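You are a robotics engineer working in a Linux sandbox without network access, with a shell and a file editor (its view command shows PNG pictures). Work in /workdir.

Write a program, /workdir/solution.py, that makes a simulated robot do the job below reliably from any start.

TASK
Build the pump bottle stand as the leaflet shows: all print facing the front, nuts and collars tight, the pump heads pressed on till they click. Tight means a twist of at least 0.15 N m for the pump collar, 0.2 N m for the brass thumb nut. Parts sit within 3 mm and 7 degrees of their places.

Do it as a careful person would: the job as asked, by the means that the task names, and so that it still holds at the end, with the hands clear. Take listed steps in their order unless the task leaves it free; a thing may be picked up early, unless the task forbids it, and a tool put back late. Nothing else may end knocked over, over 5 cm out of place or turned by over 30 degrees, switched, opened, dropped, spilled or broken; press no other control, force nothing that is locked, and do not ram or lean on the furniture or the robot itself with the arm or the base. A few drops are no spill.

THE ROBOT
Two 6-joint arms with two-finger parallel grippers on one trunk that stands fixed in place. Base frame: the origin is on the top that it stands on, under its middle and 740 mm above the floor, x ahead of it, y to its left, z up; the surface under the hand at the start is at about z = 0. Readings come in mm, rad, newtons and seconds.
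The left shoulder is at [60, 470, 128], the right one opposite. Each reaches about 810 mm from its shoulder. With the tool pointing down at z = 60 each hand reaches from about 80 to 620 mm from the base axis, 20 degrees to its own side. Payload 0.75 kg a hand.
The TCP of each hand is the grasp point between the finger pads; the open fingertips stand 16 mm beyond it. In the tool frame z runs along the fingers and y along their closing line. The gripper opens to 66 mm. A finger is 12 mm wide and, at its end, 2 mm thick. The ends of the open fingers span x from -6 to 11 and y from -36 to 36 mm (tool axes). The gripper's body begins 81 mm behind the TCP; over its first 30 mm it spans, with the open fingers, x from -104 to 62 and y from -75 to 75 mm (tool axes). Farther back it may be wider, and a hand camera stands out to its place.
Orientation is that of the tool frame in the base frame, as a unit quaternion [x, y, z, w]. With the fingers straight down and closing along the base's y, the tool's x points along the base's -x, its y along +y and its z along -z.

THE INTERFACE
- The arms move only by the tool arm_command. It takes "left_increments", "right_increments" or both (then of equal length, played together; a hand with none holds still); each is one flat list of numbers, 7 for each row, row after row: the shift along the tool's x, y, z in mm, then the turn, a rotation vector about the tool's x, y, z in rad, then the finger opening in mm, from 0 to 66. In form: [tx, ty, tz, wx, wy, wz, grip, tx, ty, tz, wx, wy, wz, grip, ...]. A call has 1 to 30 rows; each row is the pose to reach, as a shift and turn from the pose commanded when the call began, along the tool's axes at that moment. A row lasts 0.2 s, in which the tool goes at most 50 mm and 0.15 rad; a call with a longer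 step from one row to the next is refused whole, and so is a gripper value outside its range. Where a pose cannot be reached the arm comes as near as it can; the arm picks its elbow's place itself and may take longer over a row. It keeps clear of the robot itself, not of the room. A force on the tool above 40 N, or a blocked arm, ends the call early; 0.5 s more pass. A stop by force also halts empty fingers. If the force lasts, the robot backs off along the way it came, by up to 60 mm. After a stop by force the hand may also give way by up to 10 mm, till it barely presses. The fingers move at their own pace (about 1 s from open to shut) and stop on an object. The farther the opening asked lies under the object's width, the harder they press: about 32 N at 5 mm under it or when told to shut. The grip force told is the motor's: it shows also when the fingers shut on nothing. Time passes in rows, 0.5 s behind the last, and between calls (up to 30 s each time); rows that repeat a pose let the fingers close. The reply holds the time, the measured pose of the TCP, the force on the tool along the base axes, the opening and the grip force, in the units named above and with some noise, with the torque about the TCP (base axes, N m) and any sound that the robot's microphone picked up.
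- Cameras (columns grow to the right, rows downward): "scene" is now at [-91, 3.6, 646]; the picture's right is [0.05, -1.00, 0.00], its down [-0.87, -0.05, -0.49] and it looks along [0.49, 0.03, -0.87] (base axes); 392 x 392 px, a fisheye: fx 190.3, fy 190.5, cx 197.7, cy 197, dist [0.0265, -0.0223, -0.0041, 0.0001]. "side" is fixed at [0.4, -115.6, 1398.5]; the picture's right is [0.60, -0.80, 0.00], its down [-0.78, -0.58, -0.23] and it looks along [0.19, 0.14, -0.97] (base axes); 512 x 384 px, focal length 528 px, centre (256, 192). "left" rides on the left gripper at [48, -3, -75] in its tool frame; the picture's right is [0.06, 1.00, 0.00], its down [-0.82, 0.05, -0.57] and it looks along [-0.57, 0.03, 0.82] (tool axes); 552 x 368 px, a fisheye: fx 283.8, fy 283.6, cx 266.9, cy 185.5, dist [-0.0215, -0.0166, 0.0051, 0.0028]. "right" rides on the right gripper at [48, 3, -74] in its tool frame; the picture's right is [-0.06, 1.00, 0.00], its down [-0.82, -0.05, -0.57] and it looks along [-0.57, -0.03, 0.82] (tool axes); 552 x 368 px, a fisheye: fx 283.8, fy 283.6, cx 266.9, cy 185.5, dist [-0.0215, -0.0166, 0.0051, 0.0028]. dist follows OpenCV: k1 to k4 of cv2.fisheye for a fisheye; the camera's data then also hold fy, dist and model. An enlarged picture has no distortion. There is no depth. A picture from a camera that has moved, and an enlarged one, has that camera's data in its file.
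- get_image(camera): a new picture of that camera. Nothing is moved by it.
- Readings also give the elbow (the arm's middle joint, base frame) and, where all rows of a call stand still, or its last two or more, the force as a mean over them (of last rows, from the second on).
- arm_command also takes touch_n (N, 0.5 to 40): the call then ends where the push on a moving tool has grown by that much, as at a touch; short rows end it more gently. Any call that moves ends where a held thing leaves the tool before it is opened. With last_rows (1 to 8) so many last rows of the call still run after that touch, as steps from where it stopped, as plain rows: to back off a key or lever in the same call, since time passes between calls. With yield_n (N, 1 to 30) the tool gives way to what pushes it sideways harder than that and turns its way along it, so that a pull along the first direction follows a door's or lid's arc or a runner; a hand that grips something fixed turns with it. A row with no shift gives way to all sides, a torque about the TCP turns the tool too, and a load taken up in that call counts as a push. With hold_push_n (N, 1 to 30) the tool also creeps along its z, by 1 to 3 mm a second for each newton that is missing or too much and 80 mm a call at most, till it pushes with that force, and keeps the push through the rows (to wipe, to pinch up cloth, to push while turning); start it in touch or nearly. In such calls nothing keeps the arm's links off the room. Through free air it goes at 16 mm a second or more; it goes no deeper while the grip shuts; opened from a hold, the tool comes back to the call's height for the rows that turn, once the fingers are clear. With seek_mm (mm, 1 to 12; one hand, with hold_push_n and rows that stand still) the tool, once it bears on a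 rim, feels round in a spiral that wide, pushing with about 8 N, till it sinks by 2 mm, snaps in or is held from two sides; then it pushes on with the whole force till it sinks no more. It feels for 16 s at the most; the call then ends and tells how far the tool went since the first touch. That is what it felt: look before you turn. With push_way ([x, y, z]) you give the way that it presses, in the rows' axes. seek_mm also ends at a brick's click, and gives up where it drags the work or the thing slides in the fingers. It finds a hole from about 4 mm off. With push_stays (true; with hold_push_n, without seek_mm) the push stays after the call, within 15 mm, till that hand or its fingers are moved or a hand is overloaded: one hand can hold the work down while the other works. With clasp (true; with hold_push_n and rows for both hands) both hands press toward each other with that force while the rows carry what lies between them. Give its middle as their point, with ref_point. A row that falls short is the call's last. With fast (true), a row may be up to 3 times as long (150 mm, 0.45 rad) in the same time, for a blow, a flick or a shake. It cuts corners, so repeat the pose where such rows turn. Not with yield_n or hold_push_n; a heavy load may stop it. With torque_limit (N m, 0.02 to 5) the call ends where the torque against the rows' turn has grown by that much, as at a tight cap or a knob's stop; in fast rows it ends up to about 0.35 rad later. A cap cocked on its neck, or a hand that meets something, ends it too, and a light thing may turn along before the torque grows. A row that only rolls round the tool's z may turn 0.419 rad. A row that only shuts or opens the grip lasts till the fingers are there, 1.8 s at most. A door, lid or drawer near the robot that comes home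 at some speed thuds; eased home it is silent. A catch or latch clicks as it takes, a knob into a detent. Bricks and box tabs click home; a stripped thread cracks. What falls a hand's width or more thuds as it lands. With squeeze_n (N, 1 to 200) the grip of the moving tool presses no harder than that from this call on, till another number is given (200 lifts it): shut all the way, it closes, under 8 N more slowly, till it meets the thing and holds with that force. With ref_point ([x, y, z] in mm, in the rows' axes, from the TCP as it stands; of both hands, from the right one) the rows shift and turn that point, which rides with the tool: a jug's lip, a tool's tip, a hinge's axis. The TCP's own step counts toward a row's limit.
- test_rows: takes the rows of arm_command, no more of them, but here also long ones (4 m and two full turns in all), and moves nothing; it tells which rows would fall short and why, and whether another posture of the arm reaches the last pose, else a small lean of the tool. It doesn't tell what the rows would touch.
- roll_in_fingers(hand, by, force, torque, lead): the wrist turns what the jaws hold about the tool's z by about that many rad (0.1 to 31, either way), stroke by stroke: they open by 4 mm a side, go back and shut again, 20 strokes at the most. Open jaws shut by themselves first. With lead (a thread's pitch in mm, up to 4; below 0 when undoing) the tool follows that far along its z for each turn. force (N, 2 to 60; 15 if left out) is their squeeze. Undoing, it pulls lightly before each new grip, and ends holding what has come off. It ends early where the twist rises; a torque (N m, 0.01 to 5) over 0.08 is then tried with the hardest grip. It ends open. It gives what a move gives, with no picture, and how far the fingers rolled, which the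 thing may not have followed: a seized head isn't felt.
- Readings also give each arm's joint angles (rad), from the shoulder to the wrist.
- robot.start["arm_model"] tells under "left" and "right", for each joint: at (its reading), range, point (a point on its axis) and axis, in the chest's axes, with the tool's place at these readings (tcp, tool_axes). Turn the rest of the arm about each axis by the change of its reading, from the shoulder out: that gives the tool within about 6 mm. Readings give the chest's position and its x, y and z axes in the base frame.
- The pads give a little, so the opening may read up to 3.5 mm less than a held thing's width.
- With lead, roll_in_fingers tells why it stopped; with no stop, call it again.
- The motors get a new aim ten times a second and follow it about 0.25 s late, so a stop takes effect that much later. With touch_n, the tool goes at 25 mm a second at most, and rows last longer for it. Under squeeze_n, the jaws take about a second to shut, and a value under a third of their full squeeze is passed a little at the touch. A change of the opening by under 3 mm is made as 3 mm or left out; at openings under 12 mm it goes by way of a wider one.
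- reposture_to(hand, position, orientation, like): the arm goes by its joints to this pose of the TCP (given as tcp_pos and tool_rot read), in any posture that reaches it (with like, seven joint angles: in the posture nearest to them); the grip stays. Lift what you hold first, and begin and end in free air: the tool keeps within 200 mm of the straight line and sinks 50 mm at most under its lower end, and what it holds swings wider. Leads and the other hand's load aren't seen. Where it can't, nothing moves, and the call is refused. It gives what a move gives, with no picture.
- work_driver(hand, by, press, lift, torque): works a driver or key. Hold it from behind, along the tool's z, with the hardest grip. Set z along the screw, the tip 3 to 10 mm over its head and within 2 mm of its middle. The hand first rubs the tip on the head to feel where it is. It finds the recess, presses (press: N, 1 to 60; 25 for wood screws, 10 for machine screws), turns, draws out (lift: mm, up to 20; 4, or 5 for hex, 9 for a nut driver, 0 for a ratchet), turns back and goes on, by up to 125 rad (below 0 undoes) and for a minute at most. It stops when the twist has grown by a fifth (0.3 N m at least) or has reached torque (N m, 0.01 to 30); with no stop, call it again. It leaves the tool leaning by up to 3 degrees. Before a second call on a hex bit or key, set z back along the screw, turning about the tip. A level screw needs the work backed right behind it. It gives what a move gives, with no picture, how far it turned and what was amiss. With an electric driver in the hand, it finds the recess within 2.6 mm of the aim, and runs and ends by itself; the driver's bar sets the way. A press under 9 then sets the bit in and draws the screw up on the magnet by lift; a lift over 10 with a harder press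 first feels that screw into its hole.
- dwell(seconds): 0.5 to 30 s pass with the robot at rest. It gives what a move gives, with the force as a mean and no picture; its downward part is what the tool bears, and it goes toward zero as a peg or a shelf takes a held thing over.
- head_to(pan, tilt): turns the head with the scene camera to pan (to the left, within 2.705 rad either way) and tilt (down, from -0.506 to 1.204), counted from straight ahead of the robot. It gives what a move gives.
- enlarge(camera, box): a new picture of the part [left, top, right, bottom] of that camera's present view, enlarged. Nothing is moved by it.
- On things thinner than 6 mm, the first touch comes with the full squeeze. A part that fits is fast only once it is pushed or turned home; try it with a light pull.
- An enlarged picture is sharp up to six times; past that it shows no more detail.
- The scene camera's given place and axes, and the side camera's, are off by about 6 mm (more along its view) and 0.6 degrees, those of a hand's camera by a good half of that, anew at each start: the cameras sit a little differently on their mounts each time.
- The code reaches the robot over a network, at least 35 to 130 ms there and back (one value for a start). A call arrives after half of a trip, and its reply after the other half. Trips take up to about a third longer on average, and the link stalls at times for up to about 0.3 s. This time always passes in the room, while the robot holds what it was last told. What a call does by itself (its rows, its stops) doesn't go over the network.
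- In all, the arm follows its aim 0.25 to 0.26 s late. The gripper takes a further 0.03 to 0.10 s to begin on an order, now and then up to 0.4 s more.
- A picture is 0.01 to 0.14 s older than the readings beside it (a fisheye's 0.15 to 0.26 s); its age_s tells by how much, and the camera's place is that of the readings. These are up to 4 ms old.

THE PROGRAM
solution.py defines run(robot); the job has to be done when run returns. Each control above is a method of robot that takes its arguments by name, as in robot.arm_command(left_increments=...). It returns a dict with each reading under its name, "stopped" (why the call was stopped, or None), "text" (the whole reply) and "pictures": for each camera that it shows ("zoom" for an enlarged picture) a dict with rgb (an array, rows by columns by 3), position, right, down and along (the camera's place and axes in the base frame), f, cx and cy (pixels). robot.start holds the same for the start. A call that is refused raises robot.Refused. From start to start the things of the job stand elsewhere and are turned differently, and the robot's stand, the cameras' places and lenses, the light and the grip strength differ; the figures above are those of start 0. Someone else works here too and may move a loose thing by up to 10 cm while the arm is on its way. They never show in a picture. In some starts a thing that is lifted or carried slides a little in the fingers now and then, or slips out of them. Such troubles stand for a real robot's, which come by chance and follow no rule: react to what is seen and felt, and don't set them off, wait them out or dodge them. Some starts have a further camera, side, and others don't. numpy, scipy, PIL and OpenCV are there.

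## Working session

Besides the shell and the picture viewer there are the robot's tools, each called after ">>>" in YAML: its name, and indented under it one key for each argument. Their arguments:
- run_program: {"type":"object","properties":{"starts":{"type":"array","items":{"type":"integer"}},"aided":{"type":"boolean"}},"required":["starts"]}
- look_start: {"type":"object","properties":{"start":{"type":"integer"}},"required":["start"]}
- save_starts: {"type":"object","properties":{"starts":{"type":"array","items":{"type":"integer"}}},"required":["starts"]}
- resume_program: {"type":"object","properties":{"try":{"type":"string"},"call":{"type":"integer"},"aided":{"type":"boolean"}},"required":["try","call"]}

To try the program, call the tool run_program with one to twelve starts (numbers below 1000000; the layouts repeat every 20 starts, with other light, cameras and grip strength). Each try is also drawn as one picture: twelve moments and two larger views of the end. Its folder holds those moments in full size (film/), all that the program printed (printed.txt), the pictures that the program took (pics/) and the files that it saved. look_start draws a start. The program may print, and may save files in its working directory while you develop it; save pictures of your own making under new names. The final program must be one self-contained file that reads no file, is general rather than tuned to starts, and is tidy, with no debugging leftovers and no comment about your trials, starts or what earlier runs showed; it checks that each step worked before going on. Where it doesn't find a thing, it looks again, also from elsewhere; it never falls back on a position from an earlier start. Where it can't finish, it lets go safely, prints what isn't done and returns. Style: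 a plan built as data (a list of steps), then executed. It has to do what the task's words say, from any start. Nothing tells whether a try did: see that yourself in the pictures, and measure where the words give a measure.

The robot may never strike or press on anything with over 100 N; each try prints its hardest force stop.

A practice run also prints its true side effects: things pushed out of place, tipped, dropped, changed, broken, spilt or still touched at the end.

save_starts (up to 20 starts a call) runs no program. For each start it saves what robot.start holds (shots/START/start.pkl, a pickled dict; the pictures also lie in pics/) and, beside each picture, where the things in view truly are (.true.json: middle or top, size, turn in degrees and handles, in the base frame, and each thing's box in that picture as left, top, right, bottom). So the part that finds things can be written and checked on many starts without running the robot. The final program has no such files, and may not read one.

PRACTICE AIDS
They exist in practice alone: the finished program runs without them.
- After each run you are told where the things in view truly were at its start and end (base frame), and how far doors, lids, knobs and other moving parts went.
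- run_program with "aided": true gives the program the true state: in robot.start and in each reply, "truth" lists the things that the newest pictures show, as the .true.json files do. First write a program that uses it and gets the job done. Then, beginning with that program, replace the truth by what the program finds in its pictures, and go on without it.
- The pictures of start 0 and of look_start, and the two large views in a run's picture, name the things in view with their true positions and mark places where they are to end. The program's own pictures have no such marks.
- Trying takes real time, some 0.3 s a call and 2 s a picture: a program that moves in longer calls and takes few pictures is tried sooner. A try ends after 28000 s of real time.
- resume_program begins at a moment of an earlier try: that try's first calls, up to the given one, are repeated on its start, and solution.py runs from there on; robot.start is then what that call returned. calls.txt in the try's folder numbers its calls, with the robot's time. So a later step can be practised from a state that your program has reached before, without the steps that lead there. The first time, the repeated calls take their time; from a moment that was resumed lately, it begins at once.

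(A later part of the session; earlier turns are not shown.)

View /workdir/pics/t.png

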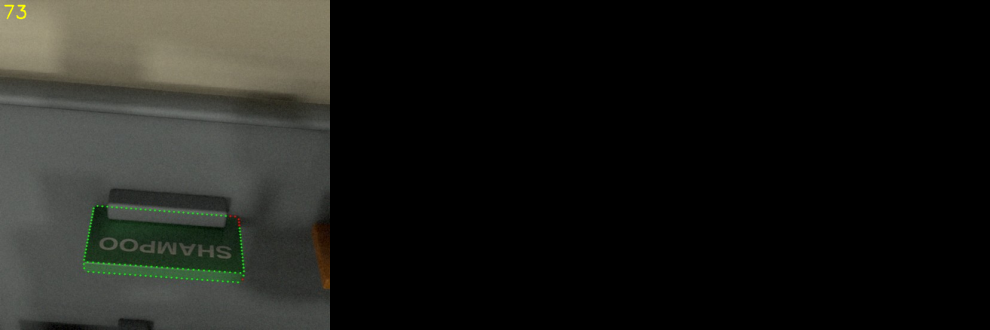

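```bash
cd /workdir; ls; wc -l src/*.py dev/*.py; cat src/p1*.py src/p2*.py
```

```text
dev
pics
runs
shots
solution.py
src
start0
    83 src/p1_geometry.py
   112 src/p2_shape.py
   153 src/p3_parts.py
   145 src/p4_view.py
    68 src/p5_belief.py
    78 src/p6_kin.py
   164 src/p7_arm.py
   265 src/p8_world.py
   355 src/p9_job.py
    24 dev/ba.py
    33 dev/c1.py
    18 dev/c2.py
    16 dev/c3.py
    22 dev/c4.py
    19 dev/c5.py
    23 dev/d1.py
    16 dev/d2.py
    62 dev/drive.py
    10 dev/f1.py
    16 dev/f2.py
    35 dev/f3.py
    16 dev/f4.py
    26 dev/f5.py
    18 dev/f6.py
    33 dev/f7.py
    32 dev/f8.py
    34 dev/k0.py
    44 dev/kin.py
    48 dev/lib.py
    10 dev/ov.py
     9 dev/rig.py
    21 dev/t1.py
    10 dev/tile.py
   154 dev/vis0.py
    43 dev/x0.py
  2215 total
"""Builds the pump bottle stand with two arms.

Things are found by matching the edges of their known shapes against camera pictures.
One Kalman filter holds their poses together with the errors of the arms, so each picture
also calibrates the hand that took it. The job is the list PLAN at the end of this file.
Lengths are in mm, angles in rad, poses are 4 x 4 matrices.
"""
import itertools
import math
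from collections import namedtuple

import cv2
import numpy as np
from scipy.linalg import block_diag
from scipy.spatial import ConvexHull
from scipy.spatial.transform import Rotation

X, Y, Z = np.eye(3)
DEG = math.pi / 180


class Trouble(Exception):
    """A step, or one attempt at it, did not work."""


# ---------------------------------------------------------------- geometry

def norm(v):
    return np.linalg.norm(v, axis=-1)


def unit(v):
    return v / np.maximum(norm(v), 1e-12)[..., None]


def wrap(angle, period=2 * math.pi):
    return (angle + period / 2) % period - period / 2


def pose(rotation, place):
    T = np.eye(4)
    T[:3, :3], T[:3, 3] = rotation, place
    return T


def inv(T):
    return pose(T[:3, :3].T, -T[:3, :3].T @ T[:3, 3])


def apply(T, points):
    return np.asarray(points, float) @ T[:3, :3].T + T[:3, 3]


def turn(vector):
    """The pose that turns by a rotation vector."""
    return pose(cv2.Rodrigues(np.array(vector, float))[0], 0)


def flat(x=0.0, y=0.0, z=0.0, yaw=0.0):
    """A shift with a turn about z."""
    c, s = math.cos(yaw), math.sin(yaw)
    return pose([[c, -s, 0], [s, c, 0], [0, 0, 1]], [x, y, z])


def twist(six):
    return flat(*six[:3]) @ turn(six[3:])


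def untwist(T):
    return np.r_[T[:3, 3], Rotation.from_matrix(T[:3, :3]).as_rotvec()]


def yaw_of(T):
    return math.atan2(T[1, 0], T[0, 0])


def tilt_of(T):
    return math.acos(np.clip(T[2, 2], -1, 1))


def downward(x=0.0, y=0.0, z=0.0, yaw=0.0, lean=0.0):
    """A tool pointing down, its camera looking toward yaw; lean swings the fingers that way."""
    return flat(x, y, z, yaw) @ turn((math.pi - lean) * Y)


# ---------------------------------------------------------------- shapes

class Shape:
    """Sample points on the edges of a thing, and convex solids that hide what is behind them."""

    def __init__(self, step=2.0):
        self.step = step
        self.edges = np.zeros((0, 16))
        self.solids = []

    def _add(self, points, tangent, face1, face2, radius, crease, tone, sunk=0.0):
        parts = (points, tangent, face1, face2, [radius], [crease], [tone], [sunk])
        rows = [np.broadcast_to(p, (len(points), np.shape(p)[-1])) for p in parts]
        self.edges = np.vstack([self.edges, np.hstack(rows)])

    def line(self, a, b, face1, face2, radius=0.0, crease=True, tone=0):
        """The edge between two faces (given by their normals), rounded by radius.

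        A crease also shows where both faces are seen. Tone -1 says that the thing is darker
        than what lies beside its outline, +1 that it is lighter.
        """
        a, b = np.array(a, float), np.array(b, float)
        count = max(1, round(norm(b - a) / self.step))
        points = a + np.outer((np.arange(count) + 0.5) / count, b - a)
        self._add(points, unit(b - a), face1, face2, radius, crease, tone)

    def rim(self, middle, a, b, up=1, out=1, cut=0.0, **style):
        """A level rectangle of half sides a and b; out = -1 makes it the rim of a hole."""
        for side in (1, -1):
            for along, across, length, width in ((X, Y, a, b), (Y, X, b, a)):
                centre, half = middle + side * width * across, (length - cut) * along
                self.line(centre - half, centre + half, up * Z, out * side * across, **style)

    def solid(self, corners):
        self.solids.append(ConvexHull(corners).equations)

    def box(self, low, high):
        self.solid(list(itertools.product(*zip(low, high))))

    def block(self, low, high, radius=0.0, foot=True, **style):
        """A box with rounded edges."""
        low, high = np.array(low, float), np.array(high, float)
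        middle, (a, b, c) = (low + high) / 2, (high - low) / 2 - radius
        for up in (1, -1) if foot else (1,):
            self.rim(middle + up * c * Z, a, b, up, radius=radius, **style)
        for i, j in itertools.product((1, -1), repeat=2):
            corner = middle + [i * a, j * b, 0]
            self.line(corner - c * Z, corner + c * Z, i * X, j * Y, radius, **style)
        self.box(low + 0.3 * radius, high - 0.3 * radius)

    def lathe(self, profile, at=(0, 0), solid=True):
        """A round thing. The profile lists (radius, height, show) with the stuff on its right.

        In show, 'o' adds the outline at that corner, 'c' also its crease, and '|' the two
        sides of the stretch that follows. Holes count as filled, but their chamfers show.
        """
        centre = np.r_[at, 0.0]
        steps = np.diff([p[:2] for p in profile], axis=0)
        faces = unit(steps[:, ::-1] * [-1.0, 1.0])
        for i, (r, z, show) in enumerate(profile):
            if 'o' in show or 'c' in show:
                out = circle(max(12, round(2 * math.pi * r / self.step)))
                one, two = (f[0] * out + f[1] * Z for f in faces[i - 1:i + 1])
                self._add(centre + r * out + z * Z, np.cross(Z, out), one, two, 0, 'c' in show, 0,
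                          sunk=max(0, steps[i][1]))
            if i == len(steps):
                break
            r2, z2 = profile[i + 1][:2]
            if '|' in show:
                for side in (1, -1):
                    self.line(centre + z * Z, centre + z2 * Z, 0 * Z, side * Z, r)
            if solid and z2 < z:
                rings = r * circle(16) + z * Z, r2 * circle(16) + z2 * Z
                self.solid(centre + np.vstack(rings))

    def outline(self, eye):
        """The edge points that face the eye: place, tangent, outward direction and tone."""
        point, tangent, one, two = (self.edges[:, i:i + 3] for i in (0, 3, 6, 9))
        radius, crease, tone, sunk = self.edges[:, 12:].T
        sight = unit(eye - point)
        seen1, seen2 = (one * sight).sum(1), (two * sight).sum(1)
        rod = ~one.any(1)
        border = rod | ((seen1 > 0) != (seen2 > 0))
        shown = border | ((np.minimum(seen1, seen2) > 0.03) & (crease > 0))
        out = unit(np.cross(tangent, sight))
        out *= np.where(rod, two[:, 2], np.sign((out * (one + two)).sum(1) + 1e-9))[:, None]
        graze = np.minimum(radius / (norm(np.cross(tangent, eye - point)) + 1e-9), 0.9)[:, None]
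        toward = unit(sight - tangent * (tangent * sight).sum(1)[:, None])
        bulge = np.where(border[:, None], out * np.sqrt(1 - graze ** 2) + toward * graze,
                         unit(one + two))
        point = point + radius[:, None] * bulge
        shown[shown] = ~self.hides(eye, (point + np.outer(sunk, Z))[shown], -0.3)
        return point[shown], tangent[shown], out[shown], (tone * border)[shown]

    def hides(self, eye, points, margin):
        """Which points lie behind the solids, when these are grown by the margin."""
        hidden = np.zeros(len(points), bool)
        rays = points - eye
        for planes in self.solids:
            speed = rays @ planes[:, :3].T + 1e-12
            meet = (margin - planes[:, 3] - planes[:, :3] @ eye) / speed
            enter = np.where(speed < 0, meet, -np.inf).max(1)
            leave = np.where(speed > 0, meet, np.inf).min(1)
            hidden |= (enter < leave) & (leave > 0) & (enter < 1 - 0.5 / norm(rays))
        return hidden


def circle(count):
    angles = np.arange(count) * 2 * math.pi / count
    return np.c_[np.cos(angles), np.sin(angles), 0 * angles]
```

```bash
cd /workdir; cat src/p3*.py src/p4*.py
```

```text
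# ---------------------------------------------------------------- the parts
# Each part has its origin in the middle of its foot (the pump: under its flange), front at -y.

PITCH, POST_X, SLOT_Y = 62.0, 118.0, -38.0
PLATE_TOP, POCKET_TOP, SLOT_TOP, STUD_FOOT, STUD_TOP = 8.0, 22.0, 16.0, 108.0, 124.0
TRAY_FLOOR, RACK_TOP, FINGER_END = 4.0, 106.0, 16.0
POST = [(0, STUD_TOP, ''), (1.9, STUD_TOP, 'c'), (2.85, STUD_TOP - 1.5, '|'),
        (2.85, STUD_FOOT + 1, ''), (5, STUD_FOOT, '|'), (5, 20, '')]
NUT = [(3.4, 0, ''), (3.4, 21.2, 'c'), (4.2, 22, 'c'), (12.2, 22, 'c'), (12.7, 21.4, 'c|'),
       (12.7, 8.1, 'o'), (7, 8.1, '|'), (7, 0, 'o'), (0, 0, '')]
COLLAR = [(6.95, 14, ''), (6.95, 16.2, 'c'), (7.75, 17, 'c'), (15.45, 17, 'c'),
          (15.9, 16.35, 'c|'), (15.9, 0, 'o'), (0, 0, '')]
PUMP = [(0, 32.3, ''), (2.5, 32.3, 'c'), (3, 31.8, 'o|'), (3, 20.2, ''), (6.5, 20.2, 'c|'),
        (6.5, 2, ''), (12, 2, 'c|'), (12, 0, 'o'), (7.4, 0, '|'), (7.4, -25, ''), (2, -35, '|'),
        (2, -100, '')]
HEAD = [(0, 25, ''), (11, 25, 'c'), (12.5, 23.5, 'c|'), (12.5, 14.4, 'o'), (8, 14.4, '|'),
        (8, 0, 'o'), (0, 0, '')]
NECK = [(8.45, 100, ''), (8.45, 121, 'c'), (9.45, 122, ''), (11.7, 122, ''), (12, 121.7, 'o|'),
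        (12, 100, '')]


def grid(*axes):
    return np.array(list(itertools.product(*axes)), float)


def round_shape(profile, step=1.5):
    shape = Shape(step)
    shape.lathe(profile)
    return shape


def stand_shape():
    shape = Shape(step=4)
    shape.rim(PLATE_TOP * Z, 128.7, 47.0, cut=2)
    shape.box([-130, -48, 0], [130, 48, PLATE_TOP])
    for x in (-PITCH, 0, PITCH):
        for y, a, b, top in ((0, 25.6, 25.6, POCKET_TOP), (SLOT_Y, 26.5, 5.5, SLOT_TOP)):
            shape.rim(np.array([x, y, top]), a, b, cut=2, crease=False, tone=-1)
            for side in (1, -1):
                shape.box([x - a, y + side * b, 8], [x + a, y + side * (b - 3), top - 1])
                shape.box([x + side * a, y - b, 8], [x + side * (a - 3), y + b, top - 1])
        shape.rim(np.array([x, 0, POCKET_TOP - 1.3]), 22.55, 22.55, out=-1, cut=3, crease=False,
                  tone=-1)
    for x in (-POST_X, POST_X):
        shape.lathe(POST, at=(x, 0))
    return shape


def sign_shape():
    shape = Shape(step=1.5)
    shape.block([-23, -2, 0], [23, 2, 26], 0.4)
    return shape


def bottle_shape():
    shape = Shape(step=3)
    shape.block([-22, -22, 0], [22, 22, 100], 4.7, crease=False)
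    shape.step = 1.5
    shape.lathe(NECK)
    return shape


def bar_shape():
    shape = Shape(step=4)
    shape.block([-128, -19, 0], [128, 19, 5])
    shape.step = 2.5
    for x, r in ((-POST_X, 4.45), (-PITCH, 13.3), (0, 13.3), (PITCH, 13.3), (POST_X, 4.45)):
        shape.lathe([(r, 0, ''), (r, 5, 'c'), (r + 1, 5, '')], at=(x, 0))
    return shape


def head_shape():
    shape = round_shape(HEAD)
    shape.block([-4, -34, 17], [4, -8, 24], 1.7, crease=False)
    return shape


def rack_shape():
    shape = Shape()
    shape.box([-108, -17, RACK_TOP - 3], [108, 17, RACK_TOP])
    for side in (1, -1):
        shape.box([side * 108, -17, 0], [side * 103, 17, RACK_TOP])
    return shape


def finger_edges(opening):
    """The outline of the finger ends, in the tool's frame."""
    shape = Shape(step=1.5)
    for side in (1, -1):
        y = side * (opening / 2 - 0.18)
        near, far = np.array([8.46, y, 15.74]), np.array([-1.64, y, 15.74])
        back = near + 1.7 * side * Y
        shape.line(near, far, Z, -side * Y, tone=-1)
        shape.line(far, far + 30 * np.array([-0.36, 0.10 * side, -1]), -X, -side * Y, tone=-1)
        shape.line(near, back, Z, X, tone=-1)
        shape.line(back, back + 35 * np.array([0.19, 0.47 * side, -1]), X, side * Y, tone=-1)
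    return shape


def finger_solids(opening):
    """What the fingers hide, in the tool's frame."""
    shape = Shape()
    wedge = np.vstack([grid((-1.6, 8.5), (0, 1.7), [FINGER_END]), grid((-22, 19), (5.5, 28), [-40])])
    for side, corners in itertools.product((1, -1), (wedge, grid((-30, 27), (7, 45), (-75, -36)))):
        shape.solid((corners + opening / 2 * Y) * [1, side, 1])
    return shape


def gripper_points(opening):
    """Points on the fingers and on the face of the gripper's body, in the tool's frame."""
    back = np.arange(0, 90, 4.0)[:, None, None]
    ends = grid((-1.6, 3.5, 8.5), (0, 1.7), [FINGER_END])
    slopes = grid((-0.36, 0, 0.19), (0.1, 0.47), [-1])
    finger = (ends + back * slopes).reshape(-1, 3) + opening / 2 * Y
    body = grid(np.linspace(-104, 62, 22), np.linspace(-75, 75, 20), [-81])
    return np.vstack([finger, finger * [1, -1, 1], body])


class Kind:
    """A part's shape, the turn after which that repeats (0: round), points inside it at which
    its colour shows, and rows of points over its lettering."""

    def __init__(self, shape, period=0.0, core=None, lettering=None):
        self.shape, self.period, self.core, self.lettering = shape, period, core, lettering


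def rows(half, y, low, high):
    heights, along = np.arange(low, high, 1.0), np.arange(-half, half, 0.4)
    return grid(along, [y], heights).reshape(len(along), -1, 3).swapaxes(0, 1)


STAND = Kind(stand_shape(), 2 * math.pi,
             np.vstack([grid((-86, -38, -24, 24, 38, 86), (-24, 24), [19]),
                        grid((-78, -46, -16, 16, 46, 78), (-41.5, -35), [14])]))
STUD = Kind(round_shape(POST[:3] + [(2.85, STUD_FOOT + 5, '')], 0.7))
RACK = Kind(rack_shape())
SIGN = Kind(sign_shape(), math.pi, grid((-19, -10, 0, 10, 19), [0], (12, 23)), rows(16, -2, 12, 22))
BOTTLE = Kind(bottle_shape(), math.pi / 2, grid((-15, 0, 15), (-15, 0, 15), (8, 94)),
              rows(13, -22, 42, 84))
BAR = Kind(bar_shape(), math.pi, grid((-105, -85, -31, 31, 85, 105), (-13, 13), [3]))
THUMB_NUT = Kind(round_shape(NUT), 0, 9 * circle(10) + 19 * Z)
PUMP_BODY = Kind(round_shape(PUMP), 0, np.vstack([9 * circle(6) + Z, grid([0], [0], (8, 16, 26))]))
PUMP_COLLAR = Kind(round_shape(COLLAR, 2), 0, 12 * circle(10) + 15 * Z)
PUMP_HEAD = Kind(head_shape(), 2 * math.pi,
                 np.vstack([7 * circle(6) + 21 * Z, grid([0], (-18, -24, -30), [21])]))

# The ranges of hue (degrees), saturation and brightness (1: the picture's bright parts).
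COLOURS = {'green': ((85, 170), (0.3, 1), (0.1, 9)), 'purple': ((245, 315), (0.25, 1), (0.1, 9)),
           'orange': ((5, 35), (0.6, 1), (0.2, 9)), 'brass': ((35, 62), (0.5, 1), (0.15, 9)),
           'white': ((0, 360), (0, 0.3), (0.7, 9)), 'steel': ((0, 360), (0, 0.3), (0.35, 9)),
           'black': ((0, 360), (0, 1), (0, 0.33))}


# ---------------------------------------------------------------- pictures

class View:
    """One picture, with the camera's pose as read."""

    BINS = 8

    def __init__(self, picture, arm=None):
        self.arm = arm
        self.rgb = picture['rgb']
        self.light = ((self.rgb / 255.0) ** 2.2).astype(np.float32)
        self.size = np.array(self.rgb.shape[1::-1])
        self.focal = np.array([picture['f'], picture.get('fy', picture['f'])])
        self.centre = np.array([picture['cx'], picture['cy']]) - 0.5
        self.fisheye = picture.get('dist')
        self.T = camera_pose(picture)
        self.joints, self.opening = (arm.q, arm.opening) if arm else (None, None)
        self._maps = {}

    def project(self, points):
        """Pixels of points given in the camera's frame."""
        if self.fisheye is None:
            return self.centre + self.focal * points[..., :2] / np.maximum(points[..., 2:], 1e-3)
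        off = np.maximum(norm(points[..., :2]), 1e-9)
        angle = np.arctan2(off, points[..., 2])
        angle = angle * np.polyval([*self.fisheye[::-1], 1], np.minimum(angle, 1.4) ** 2)
        return self.centre + self.focal * points[..., :2] * (angle / off)[..., None]

    def inside(self, pixels):
        ok = np.all((pixels > 3) & (pixels < self.size - 4), axis=-1)
        return ok if self.fisheye is None else ok & (norm((pixels - self.centre) / self.focal) < 1)

    def shows(self, colour, points):
        """Whether the picture has that colour at points given in the camera's frame."""
        if colour not in self._maps:
            hsv = cv2.cvtColor(cv2.blur(self.rgb, (3, 3)).astype(np.float32), cv2.COLOR_RGB2HSV)
            hsv[..., 2] /= np.percentile(hsv[..., 2], 90)
            low, high = np.array(COLOURS[colour]).T
            self._maps[colour] = np.all((hsv >= low) & (hsv <= high), axis=2)
        pixels = self.project(points)
        index = np.clip(pixels + 0.5, 0, self.size - 1).astype(int)
        return self._maps[colour][index[..., 1], index[..., 0]] & self.inside(pixels)

    def grain(self, points):
        """How strongly the light changes in fine detail along each row of points."""
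        pixels = self.project(points).astype(np.float32)
        light = cv2.remap(self.light.mean(2), pixels, None, cv2.INTER_LINEAR)
        fine, coarse = (cv2.blur(light, (width, 1)) for width in (2, 11))
        return np.median(np.abs(fine - coarse) / (coarse + 0.02), axis=1)

    def crossings(self, pixels, normals, reach, tone):
        """Edges on short lines through the pixels: their offsets and strengths (0 to 1)."""
        along = np.arange(-reach - 1.5, reach + 1.51, 0.5)
        aside = np.arange(-1.5, 1.6)[:, None] * (normals[:, ::-1] * [1, -1])[:, None, None]
        grid = pixels[:, None, None] + along[:, None, None] * normals[:, None, None] + aside
        grid = grid.astype(np.float32).reshape(len(pixels), -1, 2)
        line = cv2.remap(self.light, grid, None, cv2.INTER_LINEAR, None, cv2.BORDER_REPLICATE)
        line = line.reshape(len(pixels), len(along), 4, 3).mean(2)
        slope = line[:, 4:] - line[:, :-4] + line[:, 3:-1] - line[:, 1:-3]
        level = (line.mean(1, keepdims=True) + line.mean((1, 2), keepdims=True)) / 2
        steep = norm(slope / (level + 0.01))
        before, here, after = steep[:, :-2], steep[:, 1:-1], steep[:, 2:]
        shift = 0.5 * (before - after) / np.minimum(before - 2 * here + after, -1e-9)
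        contrast = norm(slope / ((line[:, 4:] + line[:, :-4]) / 2 + 0.015))[:, 1:-1] / 3
        real = (here >= before) & (here > after) & (slope.sum(2)[:, 1:-1] * tone[:, None] <= 0)
        return along[3:-3] + 0.5 * np.clip(shift, -1, 1), real * np.clip(contrast / 0.25 - 0.2, 0, 1)

    def nearness(self, spread):
        """For each direction, how near each pixel is to an edge that runs that way."""
        if spread not in self._maps:
            image = np.log(cv2.GaussianBlur(self.light, (0, 0), 0.9) + 0.012)
            dx, dy = (cv2.Sobel(image, cv2.CV_32F, *d, scale=1 / 8) for d in ((1, 0), (0, 1)))
            flow = (dx * dx - dy * dy).mean(2) + 2j * (dx * dy).mean(2)
            steep = np.sqrt(np.abs(flow))
            crest = steep > 0.8 * cv2.dilate(steep, np.ones((3, 3)))
            strength = crest * np.clip(steep / 0.05 - 0.35, 0, 1)
            maps = []
            for way in np.arange(self.BINS) * 2 * math.pi / self.BINS:
                match = np.clip(np.cos(np.angle(flow) - way) * 2.5 - 1.2, 0, 1)
                edges = (strength * match).astype(np.float32)
                wide = cv2.dilate(edges, np.ones((2 * spread + 1,) * 2))
                near = cv2.GaussianBlur(wide, (0, 0), 0.7 * spread)
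                maps.append(near - 0.6 * cv2.blur(near, (12 * spread + 1,) * 2))
            self._maps[spread] = np.pad(np.array(maps)[:, 1:-1, 1:-1], ((0, 0), (1, 1), (1, 1)))
        return self._maps[spread]

    def samples(self, shape, seen, screens=()):
        """The visible edge points of a shape at the pose seen: points, pixels, normals, tones.

        Screens are (shape, pose in the camera) of other things that may stand in the way.
        """
        points, tangent, out, tone = shape.outline(inv(seen)[:3, 3])
        placed = apply(seen, points)
        keep = self.inside(self.project(placed)) & (placed[:, 2] > 5)
        for other, T in screens:
            keep[keep] = ~other.hides(inv(T)[:3, 3], apply(inv(T), placed[keep]), 0.8)
        points, pixels = points[keep], self.project(placed[keep])
        ahead = unit(self.project(apply(seen, points + 0.1 * tangent[keep])) - pixels)
        beside = self.project(apply(seen, points + 0.1 * out[keep])) - pixels
        normals = ahead[:, ::-1] * [1, -1]
        normals *= np.where((normals * beside).sum(1) < 0, -1, 1)[:, None]
        return points, pixels, normals, tone[keep]

    def sweep(self, shape, seen, shifts, spread, screens=()):
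        """How well the edges match when the shape is moved by each shift (camera frame)."""
        points, _, normals, _ = self.samples(shape, seen, screens)
        if len(points) < 10:
            return np.zeros(len(shifts))
        some = np.linspace(0, len(points) - 1, min(len(points), 90)).astype(int)
        ways = np.round(np.arctan2(*normals[some].T[::-1]) * self.BINS / math.pi).astype(int)
        placed = (apply(seen, points[some]) + shifts[:, None]).astype(np.float32)
        pixels = np.clip(self.project(placed) + 0.5, 0, self.size - 1).astype(int)
        return self.nearness(spread)[ways % self.BINS, pixels[..., 1], pixels[..., 0]].mean(1)

    def pull(self, shape, seen, blur, screens=()):
        """A function that tells, for a pose near seen, how the picture's edges pull on it.

        It gives the information matrix and the pull on a twist in the camera's frame, and the
        share of the edge points that lie on an edge.
        """
        points, pixels, normals, tone = self.samples(shape, seen, screens)
        if len(points) < 10:
            return lambda T: (np.zeros((6, 6)), np.zeros(6), 0.0)
        offsets, strength = self.crossings(pixels, normals, round(2 + 1.6 * blur), tone)
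        placed = apply(seen, points)
        moved = np.stack([self.project(placed + 0.01 * e) - pixels for e in (X, Y, Z)], 1)
        slope = (moved * normals[:, None]).sum(2) / 0.01
        slope = np.hstack([slope, np.cross(placed, slope)])

        def forces(T):
            gap = offsets - (normals * (self.project(apply(T, points)) - pixels)).sum(1)[:, None]
            vote = strength * np.exp(-0.5 * (gap / blur) ** 2)
            total = vote.sum(1) + 1e-9
            trust = total / (total + 0.25)
            weight = trust / blur ** 2 * min(1.0, 100 / len(points))
            return (slope.T @ (slope * weight[:, None]),
                    slope.T @ (weight * (vote * gap).sum(1) / total), (trust > 0.45).mean())
        return forces


def camera_pose(picture):
    u, _, vt = np.linalg.svd(np.array([picture['right'], picture['down'], picture['along']]).T)
    return pose(u @ vt, picture['position'])
```

```bash
cd /workdir; cat src/p5*.py src/p6*.py src/p7*.py
```

```text
# ---------------------------------------------------------------- what is known

class Belief:
    """A Kalman filter over named blocks of small errors."""

    def __init__(self):
        self.blocks = {}
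        self.mean = np.zeros(0)
        self.cov = np.zeros((0, 0))

    def reset(self, key, spread):
        """Forget all about a block and give it these standard deviations."""
        if key not in self.blocks:
            self.blocks[key] = np.arange(len(self.mean), len(self.mean) + len(spread))
            self.mean = np.r_[self.mean, np.zeros(len(spread))]
            self.cov = block_diag(self.cov, np.eye(len(spread)))
        self.fade(key, 0.0, spread)

    def fade(self, key, kept, noise):
        """Keep a share of what is known about a block, and add noise."""
        i = self.blocks[key]
        self.mean[i] *= kept
        self.cov[i] *= kept
        self.cov[:, i] *= kept
        self.cov[i, i] += np.square(noise)

    def __getitem__(self, key):
        return self.mean[self.blocks[key]]

    def slopes(self, predict, keys):
        """The predicted pose, and how it twists with each error in these blocks."""
        T = predict()
        slopes = np.zeros((6, len(self.mean)))
        for i in np.concatenate([self.blocks[key] for key in keys]):
            self.mean[i] += 1e-4
            change = predict() @ inv(T)
            self.mean[i] -= 1e-4
            spin = (change - change.T)[[2, 0, 1], [1, 2, 0]] / 2
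            slopes[:, i] = np.r_[change[:3, 3], spin] / 1e-4
        return T, slopes

    def fit(self, predict, keys, pull, start, blurs):
        """Pull the predicted pose onto the edges of a picture; nothing is kept yet.

        Gives the new mean and covariance, the share of matched edge points, and the surprise
        (the size of the change in standard deviations).
        """
        prior, T = self.mean.copy(), start
        for blur in blurs:
            forces = pull(T, blur)
            base, slopes = self.slopes(predict, keys)
            gain = self.cov @ slopes.T
            stiffness = np.linalg.inv(slopes @ gain)
            for _ in range(5):
                info, force, share = forces(T)
                change = untwist(T @ inv(base)) + slopes @ (self.mean - prior)
                step = np.linalg.solve(info + stiffness, force - stiffness @ change)
                T, change = twist(step) @ T, change + step
            self.mean = prior + gain @ stiffness @ change
        mean, self.mean = self.mean, prior
        learnt = stiffness - stiffness @ np.linalg.solve(info + stiffness, stiffness)
        cov = self.cov - gain @ learnt @ gain.T
        return Fit(mean, (cov + cov.T) / 2, share, math.sqrt(change @ stiffness @ change), T)


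Fit = namedtuple('Fit', 'mean cov share surprise seen')


# ---------------------------------------------------------------- the arms

UPPER_ARM, FOREARM, HAND = np.array([59.55, 300.0]), 300.0, 199.7
MOUNTS = {'left': [48.3, -2.8, -74.95, -0.4900, -0.4614, 1.4595],
          'right': [48.35, 2.85, -75.57, -0.4688, -0.4980, 1.5740]}


class Linkage:
    """The kinematics of one arm, as read and as it truly is."""

    OFFSET = np.array([0.02, 0.012, 0.012, 0.04, 0.04, 0.04])
    WANDER = np.array([0.0007, 0.001, 0.001, 0.0015, 0.0015, 0.0015])
    WANDER_WAY = 0.8
    BEND = np.array([0.0, -0.027, 0.0])

    def __init__(self, name, belief):
        self.name, self.belief = name, belief
        self.side = 1 if name == 'left' else -1
        self.shoulder = np.array([60.0, 470.0 * self.side, 128.0])
        self.mount = twist(np.array(MOUNTS[name]))
        self.keys = [(name, what) for what in ('offset', 'wander', 'bend', 'mount')]
        spreads = self.OFFSET, self.WANDER, [0.006] * 3, [2.5, 2.5, 3.5] + [0.006] * 3
        for key, spread in zip(self.keys, spreads):
            belief.reset(key, spread)
        self.calibrated_at = np.zeros(6)

    def frames(self, q):
        """Elbow, wrist and tool at the joint angles q."""
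        elbow = (flat(*self.shoulder, q[0]) @ turn(q[1] * Y)
                 @ flat(UPPER_ARM[0], 0, UPPER_ARM[1]) @ turn(q[2] * Y))
        wrist = elbow @ flat(0, 0, FOREARM, q[3]) @ turn(q[4] * Y)
        return elbow, wrist, wrist @ flat(0, 0, HAND, q[5])

    def pose_for(self, q):
        return self.frames(q)[2]

    def joints_for(self, T):
        """The elbow-up joint angles for a pose of the tool."""
        to_wrist = apply(T, -HAND * Z) - self.shoulder
        span, upper = norm(to_wrist), norm(UPPER_ARM)
        if not 100 < span < upper + FOREARM:
            raise Trouble('the pose is out of reach')
        heading = math.atan2(to_wrist[1], to_wrist[0])
        slope = math.atan2(norm(to_wrist[:2]), to_wrist[2])
        lift = slope - math.acos((upper ** 2 + span ** 2 - FOREARM ** 2) / (2 * upper * span))
        lift -= math.atan2(*UPPER_ARM)
        fore = slope + math.acos((FOREARM ** 2 + span ** 2 - upper ** 2) / (2 * FOREARM * span))
        R = inv(flat(yaw=heading) @ turn(fore * Y)) @ T
        return np.array([heading, lift, fore - lift, math.atan2(R[1, 2], R[0, 2]), tilt_of(R),
                         math.atan2(R[2, 1], -R[2, 0])])

    def errors(self, q):
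        """True joint angles minus read ones: offsets, a wandering part, bending by weight."""
        offset, wander, bend = (self.belief[key] for key in self.keys[:3])
        upper, fore, hand = np.sin(np.cumsum(q[[1, 2, 4]]) + [0.2, 0, 0])
        load = [0.5 * upper + 0.4 * fore + 0.1 * hand, 0.4 * fore + 0.1 * hand, 0.3 * hand]
        errors = offset + wander
        errors[[1, 2, 4]] += (bend + self.BEND) * load
        return errors

    def true_pose(self, q):
        return self.pose_for(q + self.errors(q))

    def true_mount(self):
        return self.mount @ twist(self.belief[self.keys[3]])

    def joints_to_reach(self, T):
        """The readings at which the tool truly is at T."""
        true = self.joints_for(T)
        return true - self.errors(true - self.errors(true))

    def age_calibration(self, q):
        """Let the wandering errors fade by the way that the joints have gone."""
        kept = math.exp(-(norm(q - self.calibrated_at) + 0.01) / self.WANDER_WAY)
        self.belief.fade(self.keys[1], kept, self.WANDER * math.sqrt(1 - kept ** 2))
        self.calibrated_at = q


class Arm(Linkage):
    """Moves one arm. Its joints stick, so the aim has to run ahead of where they are to go."""

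    FRICTION = np.array([0.002, 0.016, 0.005, 0.003, 0.004, 0.002])
    LIMITS = np.array([[-3.0, -1.75, 0.12, -3.0, 0.15, -3.0], [3.0, 1.18, 3.05, 3.0, 2.15, 3.0]])
    ROW_MM, ROW_RAD = 45.0, 0.135

    def __init__(self, name, belief, robot):
        super().__init__(name, belief)
        self.robot = robot
        self.held = None
        self.grip = 66.0
        self.way = np.zeros(6)
        self.sag = np.array([0, 0.02, 0.008, 0, 0, 0])
        self.note(robot.start)
        self.aim, self.aim_known = self.q, False

    def note(self, reply):
        """Take this arm's readings from a reply."""
        rotation = Rotation.from_quat(reply[self.name + '_tool_rot']).as_matrix()
        self.q = self.joints_for(pose(rotation, reply[self.name + '_tcp_pos']))
        self.opening = reply[self.name + '_grip_width']
        self.force = np.array(reply[self.name + '_wrist_force'])
        self.reply = reply

    @property
    def tool(self):
        return self.true_pose(self.q)

    def can_reach(self, T, margin=12.0):
        if norm(apply(T, -HAND * Z) - self.shoulder) > norm(UPPER_ARM) + FOREARM - margin:
            return False
        q = self.joints_to_reach(T)
        return bool(np.all((q > self.LIMITS[0] + 0.05) & (q < self.LIMITS[1] - 0.05)))

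    def play(self, aims, grip=None, **options):
        """Send joint aims as rows, with more rows between where a step would be too long."""
        self.grip = self.grip if grip is None else float(np.clip(grip, 0, 66))
        rows, last = [], self.aim
        for aim in np.clip(aims, *self.LIMITS):
            step = untwist(inv(self.pose_for(last)) @ self.pose_for(aim))
            count = int(max(norm(step[:3]) / self.ROW_MM, norm(step[3:]) / self.ROW_RAD)) + 1
            rows += list(np.linspace(last, aim, count + 1)[1:])
            last = aim
        for first in range(0, len(rows), 30):
            chunk, back = rows[first:first + 30], inv(self.pose_for(self.aim))
            numbers = [np.r_[untwist(back @ self.pose_for(q)), self.grip] for q in chunk]
            reply = self.robot.arm_command(
                **{self.name + '_increments': np.ravel(numbers).tolist()}, **options)
            self.note(reply)
            self.aim = chunk[-1]
            if reply['stopped'] or 'near as' in reply['text']:
                self.forget_aim()
                return False
        return True

    def forget_aim(self):
        """After a stop or a move that the robot made by itself, guess where it is aiming."""
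        reset = 'is now the measured one' in self.reply['text']
        self.aim = self.q if reset else self.q - self.droop(self.q)
        self.aim_known, self.way = False, np.zeros(6)

    def restore_aim(self, q):
        """Go to joint angles in free air by an absolute command, so the aim is known again."""
        T = self.pose_for(q)
        like = np.insert(q * [-self.side, 1, 1, -self.side, 1, -self.side], 2, 0)
        self.note(self.robot.reposture_to(
            hand=self.name, position=T[:3, 3].tolist(), like=like.tolist(),
            orientation=Rotation.from_matrix(T[:3, :3]).as_quat().tolist()))
        self.aim, self.aim_known, self.way = q, not self.reply['stopped'], np.zeros(6)

    def droop(self, q):
        """How far the joints rest from their aims by weight alone."""
        reach = norm((self.pose_for(q)[:3, 3] - self.shoulder)[:2])
        return self.sag * [1, reach / 480, 1, 1, 1, 1]

    def strain(self):
        """How far the tool is held off the place that it would take in free air."""
        free = self.pose_for(self.aim + self.droop(self.q) - self.way * self.FRICTION)
        return norm((free - self.pose_for(self.q))[:3, 3])

    def follow(self, path, rest=0, free=True, **options):
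        """Run through joint readings, leading each joint by its friction."""
        start, aims, passed = self.q, [], self.q
        for q in path:
            moved = np.abs(q - passed) > 0.003
            self.way = np.where(moved, np.sign(q - passed), self.way)
            passed = np.where(moved, q, passed)
            aims.append(q - self.droop(q) + self.way * self.FRICTION)
        arrived = self.play(aims + aims[-1:] * rest, **options)
        if arrived and free:
            slid = np.abs(path[-1] - start) > 0.01
            self.sag = np.clip(self.sag + slid * 0.5 * (self.q - path[-1]), -0.06, 0.06)
        return arrived

    def route(self, poses, pace):
        """Joint readings, row by row, through the poses; the pace is in mm a row.

        The tool goes straight, but by its joints where it has to turn far.
        """
        path, last = [], self.q
        for T in poses:
            q, before = self.joints_to_reach(T), self.true_pose(last)
            step, swing = untwist(inv(before) @ T), np.abs(q - last).max()
            count = math.ceil(max(norm(step[:3]) / pace, swing / 0.11, 0.1))
            for share in np.linspace(0, 1, count + 1)[1:]:
                path.append(self.joints_to_reach(before @ twist(share * step)) if swing < 0.7
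                            else last + share * (q - last))
            last = q
        return path

    def travel(self, *poses, pace=25.0, rest=1, **options):
        """Move through free air."""
        if not self.follow(self.route(poses, pace), rest, **options):
            raise Trouble(f'the {self.name} arm was stopped on its way')

    def lowest(self, T):
        """The lowest point of the fingers and what they hold, with the tool at T."""
        points = np.array([FINGER_END * Z])
        if self.held:
            points = np.vstack([points, apply(self.held.local, self.held.kind.shape.edges[:, :3])])
        points = apply(T, points)
        return points[points[:, 2].argmin()]

    def within_reach(self, T):
        """The pose T, leant about its lowest point if it can't be reached otherwise."""
        pivot = self.lowest(T)
        axis = unit(np.cross(pivot - self.shoulder, Z))
        for lean in np.arange(0, 41, 2) * DEG:
            leant = flat(*pivot) @ turn(lean * axis) @ flat(*-pivot) @ T
            if self.can_reach(leant):
                return leant
        raise Trouble(f'the {self.name} arm can not reach there')

    def raised(self, T, height):
        """The pose over T at which nothing of the hand or its load is under that height."""
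        return self.within_reach(flat(z=max(0, height - self.lowest(T)[2])) @ T)

    def settle(self, T, point=(0, 0, 0), side=0.6, height=1.5, angle=0.7 * DEG, tries=12):
        """Nudge the tool till a point in its frame is where it would be with the tool at T."""
        first = self.aim
        for attempt in range(tries):
            miss = apply(T, point) - apply(self.tool, point)
            twisted = norm(untwist(inv(T) @ self.tool)[3:])
            ease = 1 + 0.6 * attempt / tries
            level = abs(miss[2]) < height * ease
            if level and norm(miss[:2]) < side * ease and twisted < angle * ease:
                return True
            if self.strain() > 16:
                self.play([first])
                return False
            step = self.joints_to_reach(flat(z=-miss[2]) @ T if level else T) - self.q
            kick = np.zeros(6)
            if not level and step[1] * self.way[1] <= 0:
                kick[1] = (np.sign(step[1]) - self.way[1]) * self.FRICTION[1] * 0.8
                self.way[1] = np.sign(step[1])
            if not self.play([self.aim + 0.7 * step + kick]):
                raise Trouble(f'the {self.name} arm was stopped while lining up')
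        return False

    def set_grip(self, opening, **options):
        self.play([self.aim] * 2, grip=opening, **options)
```

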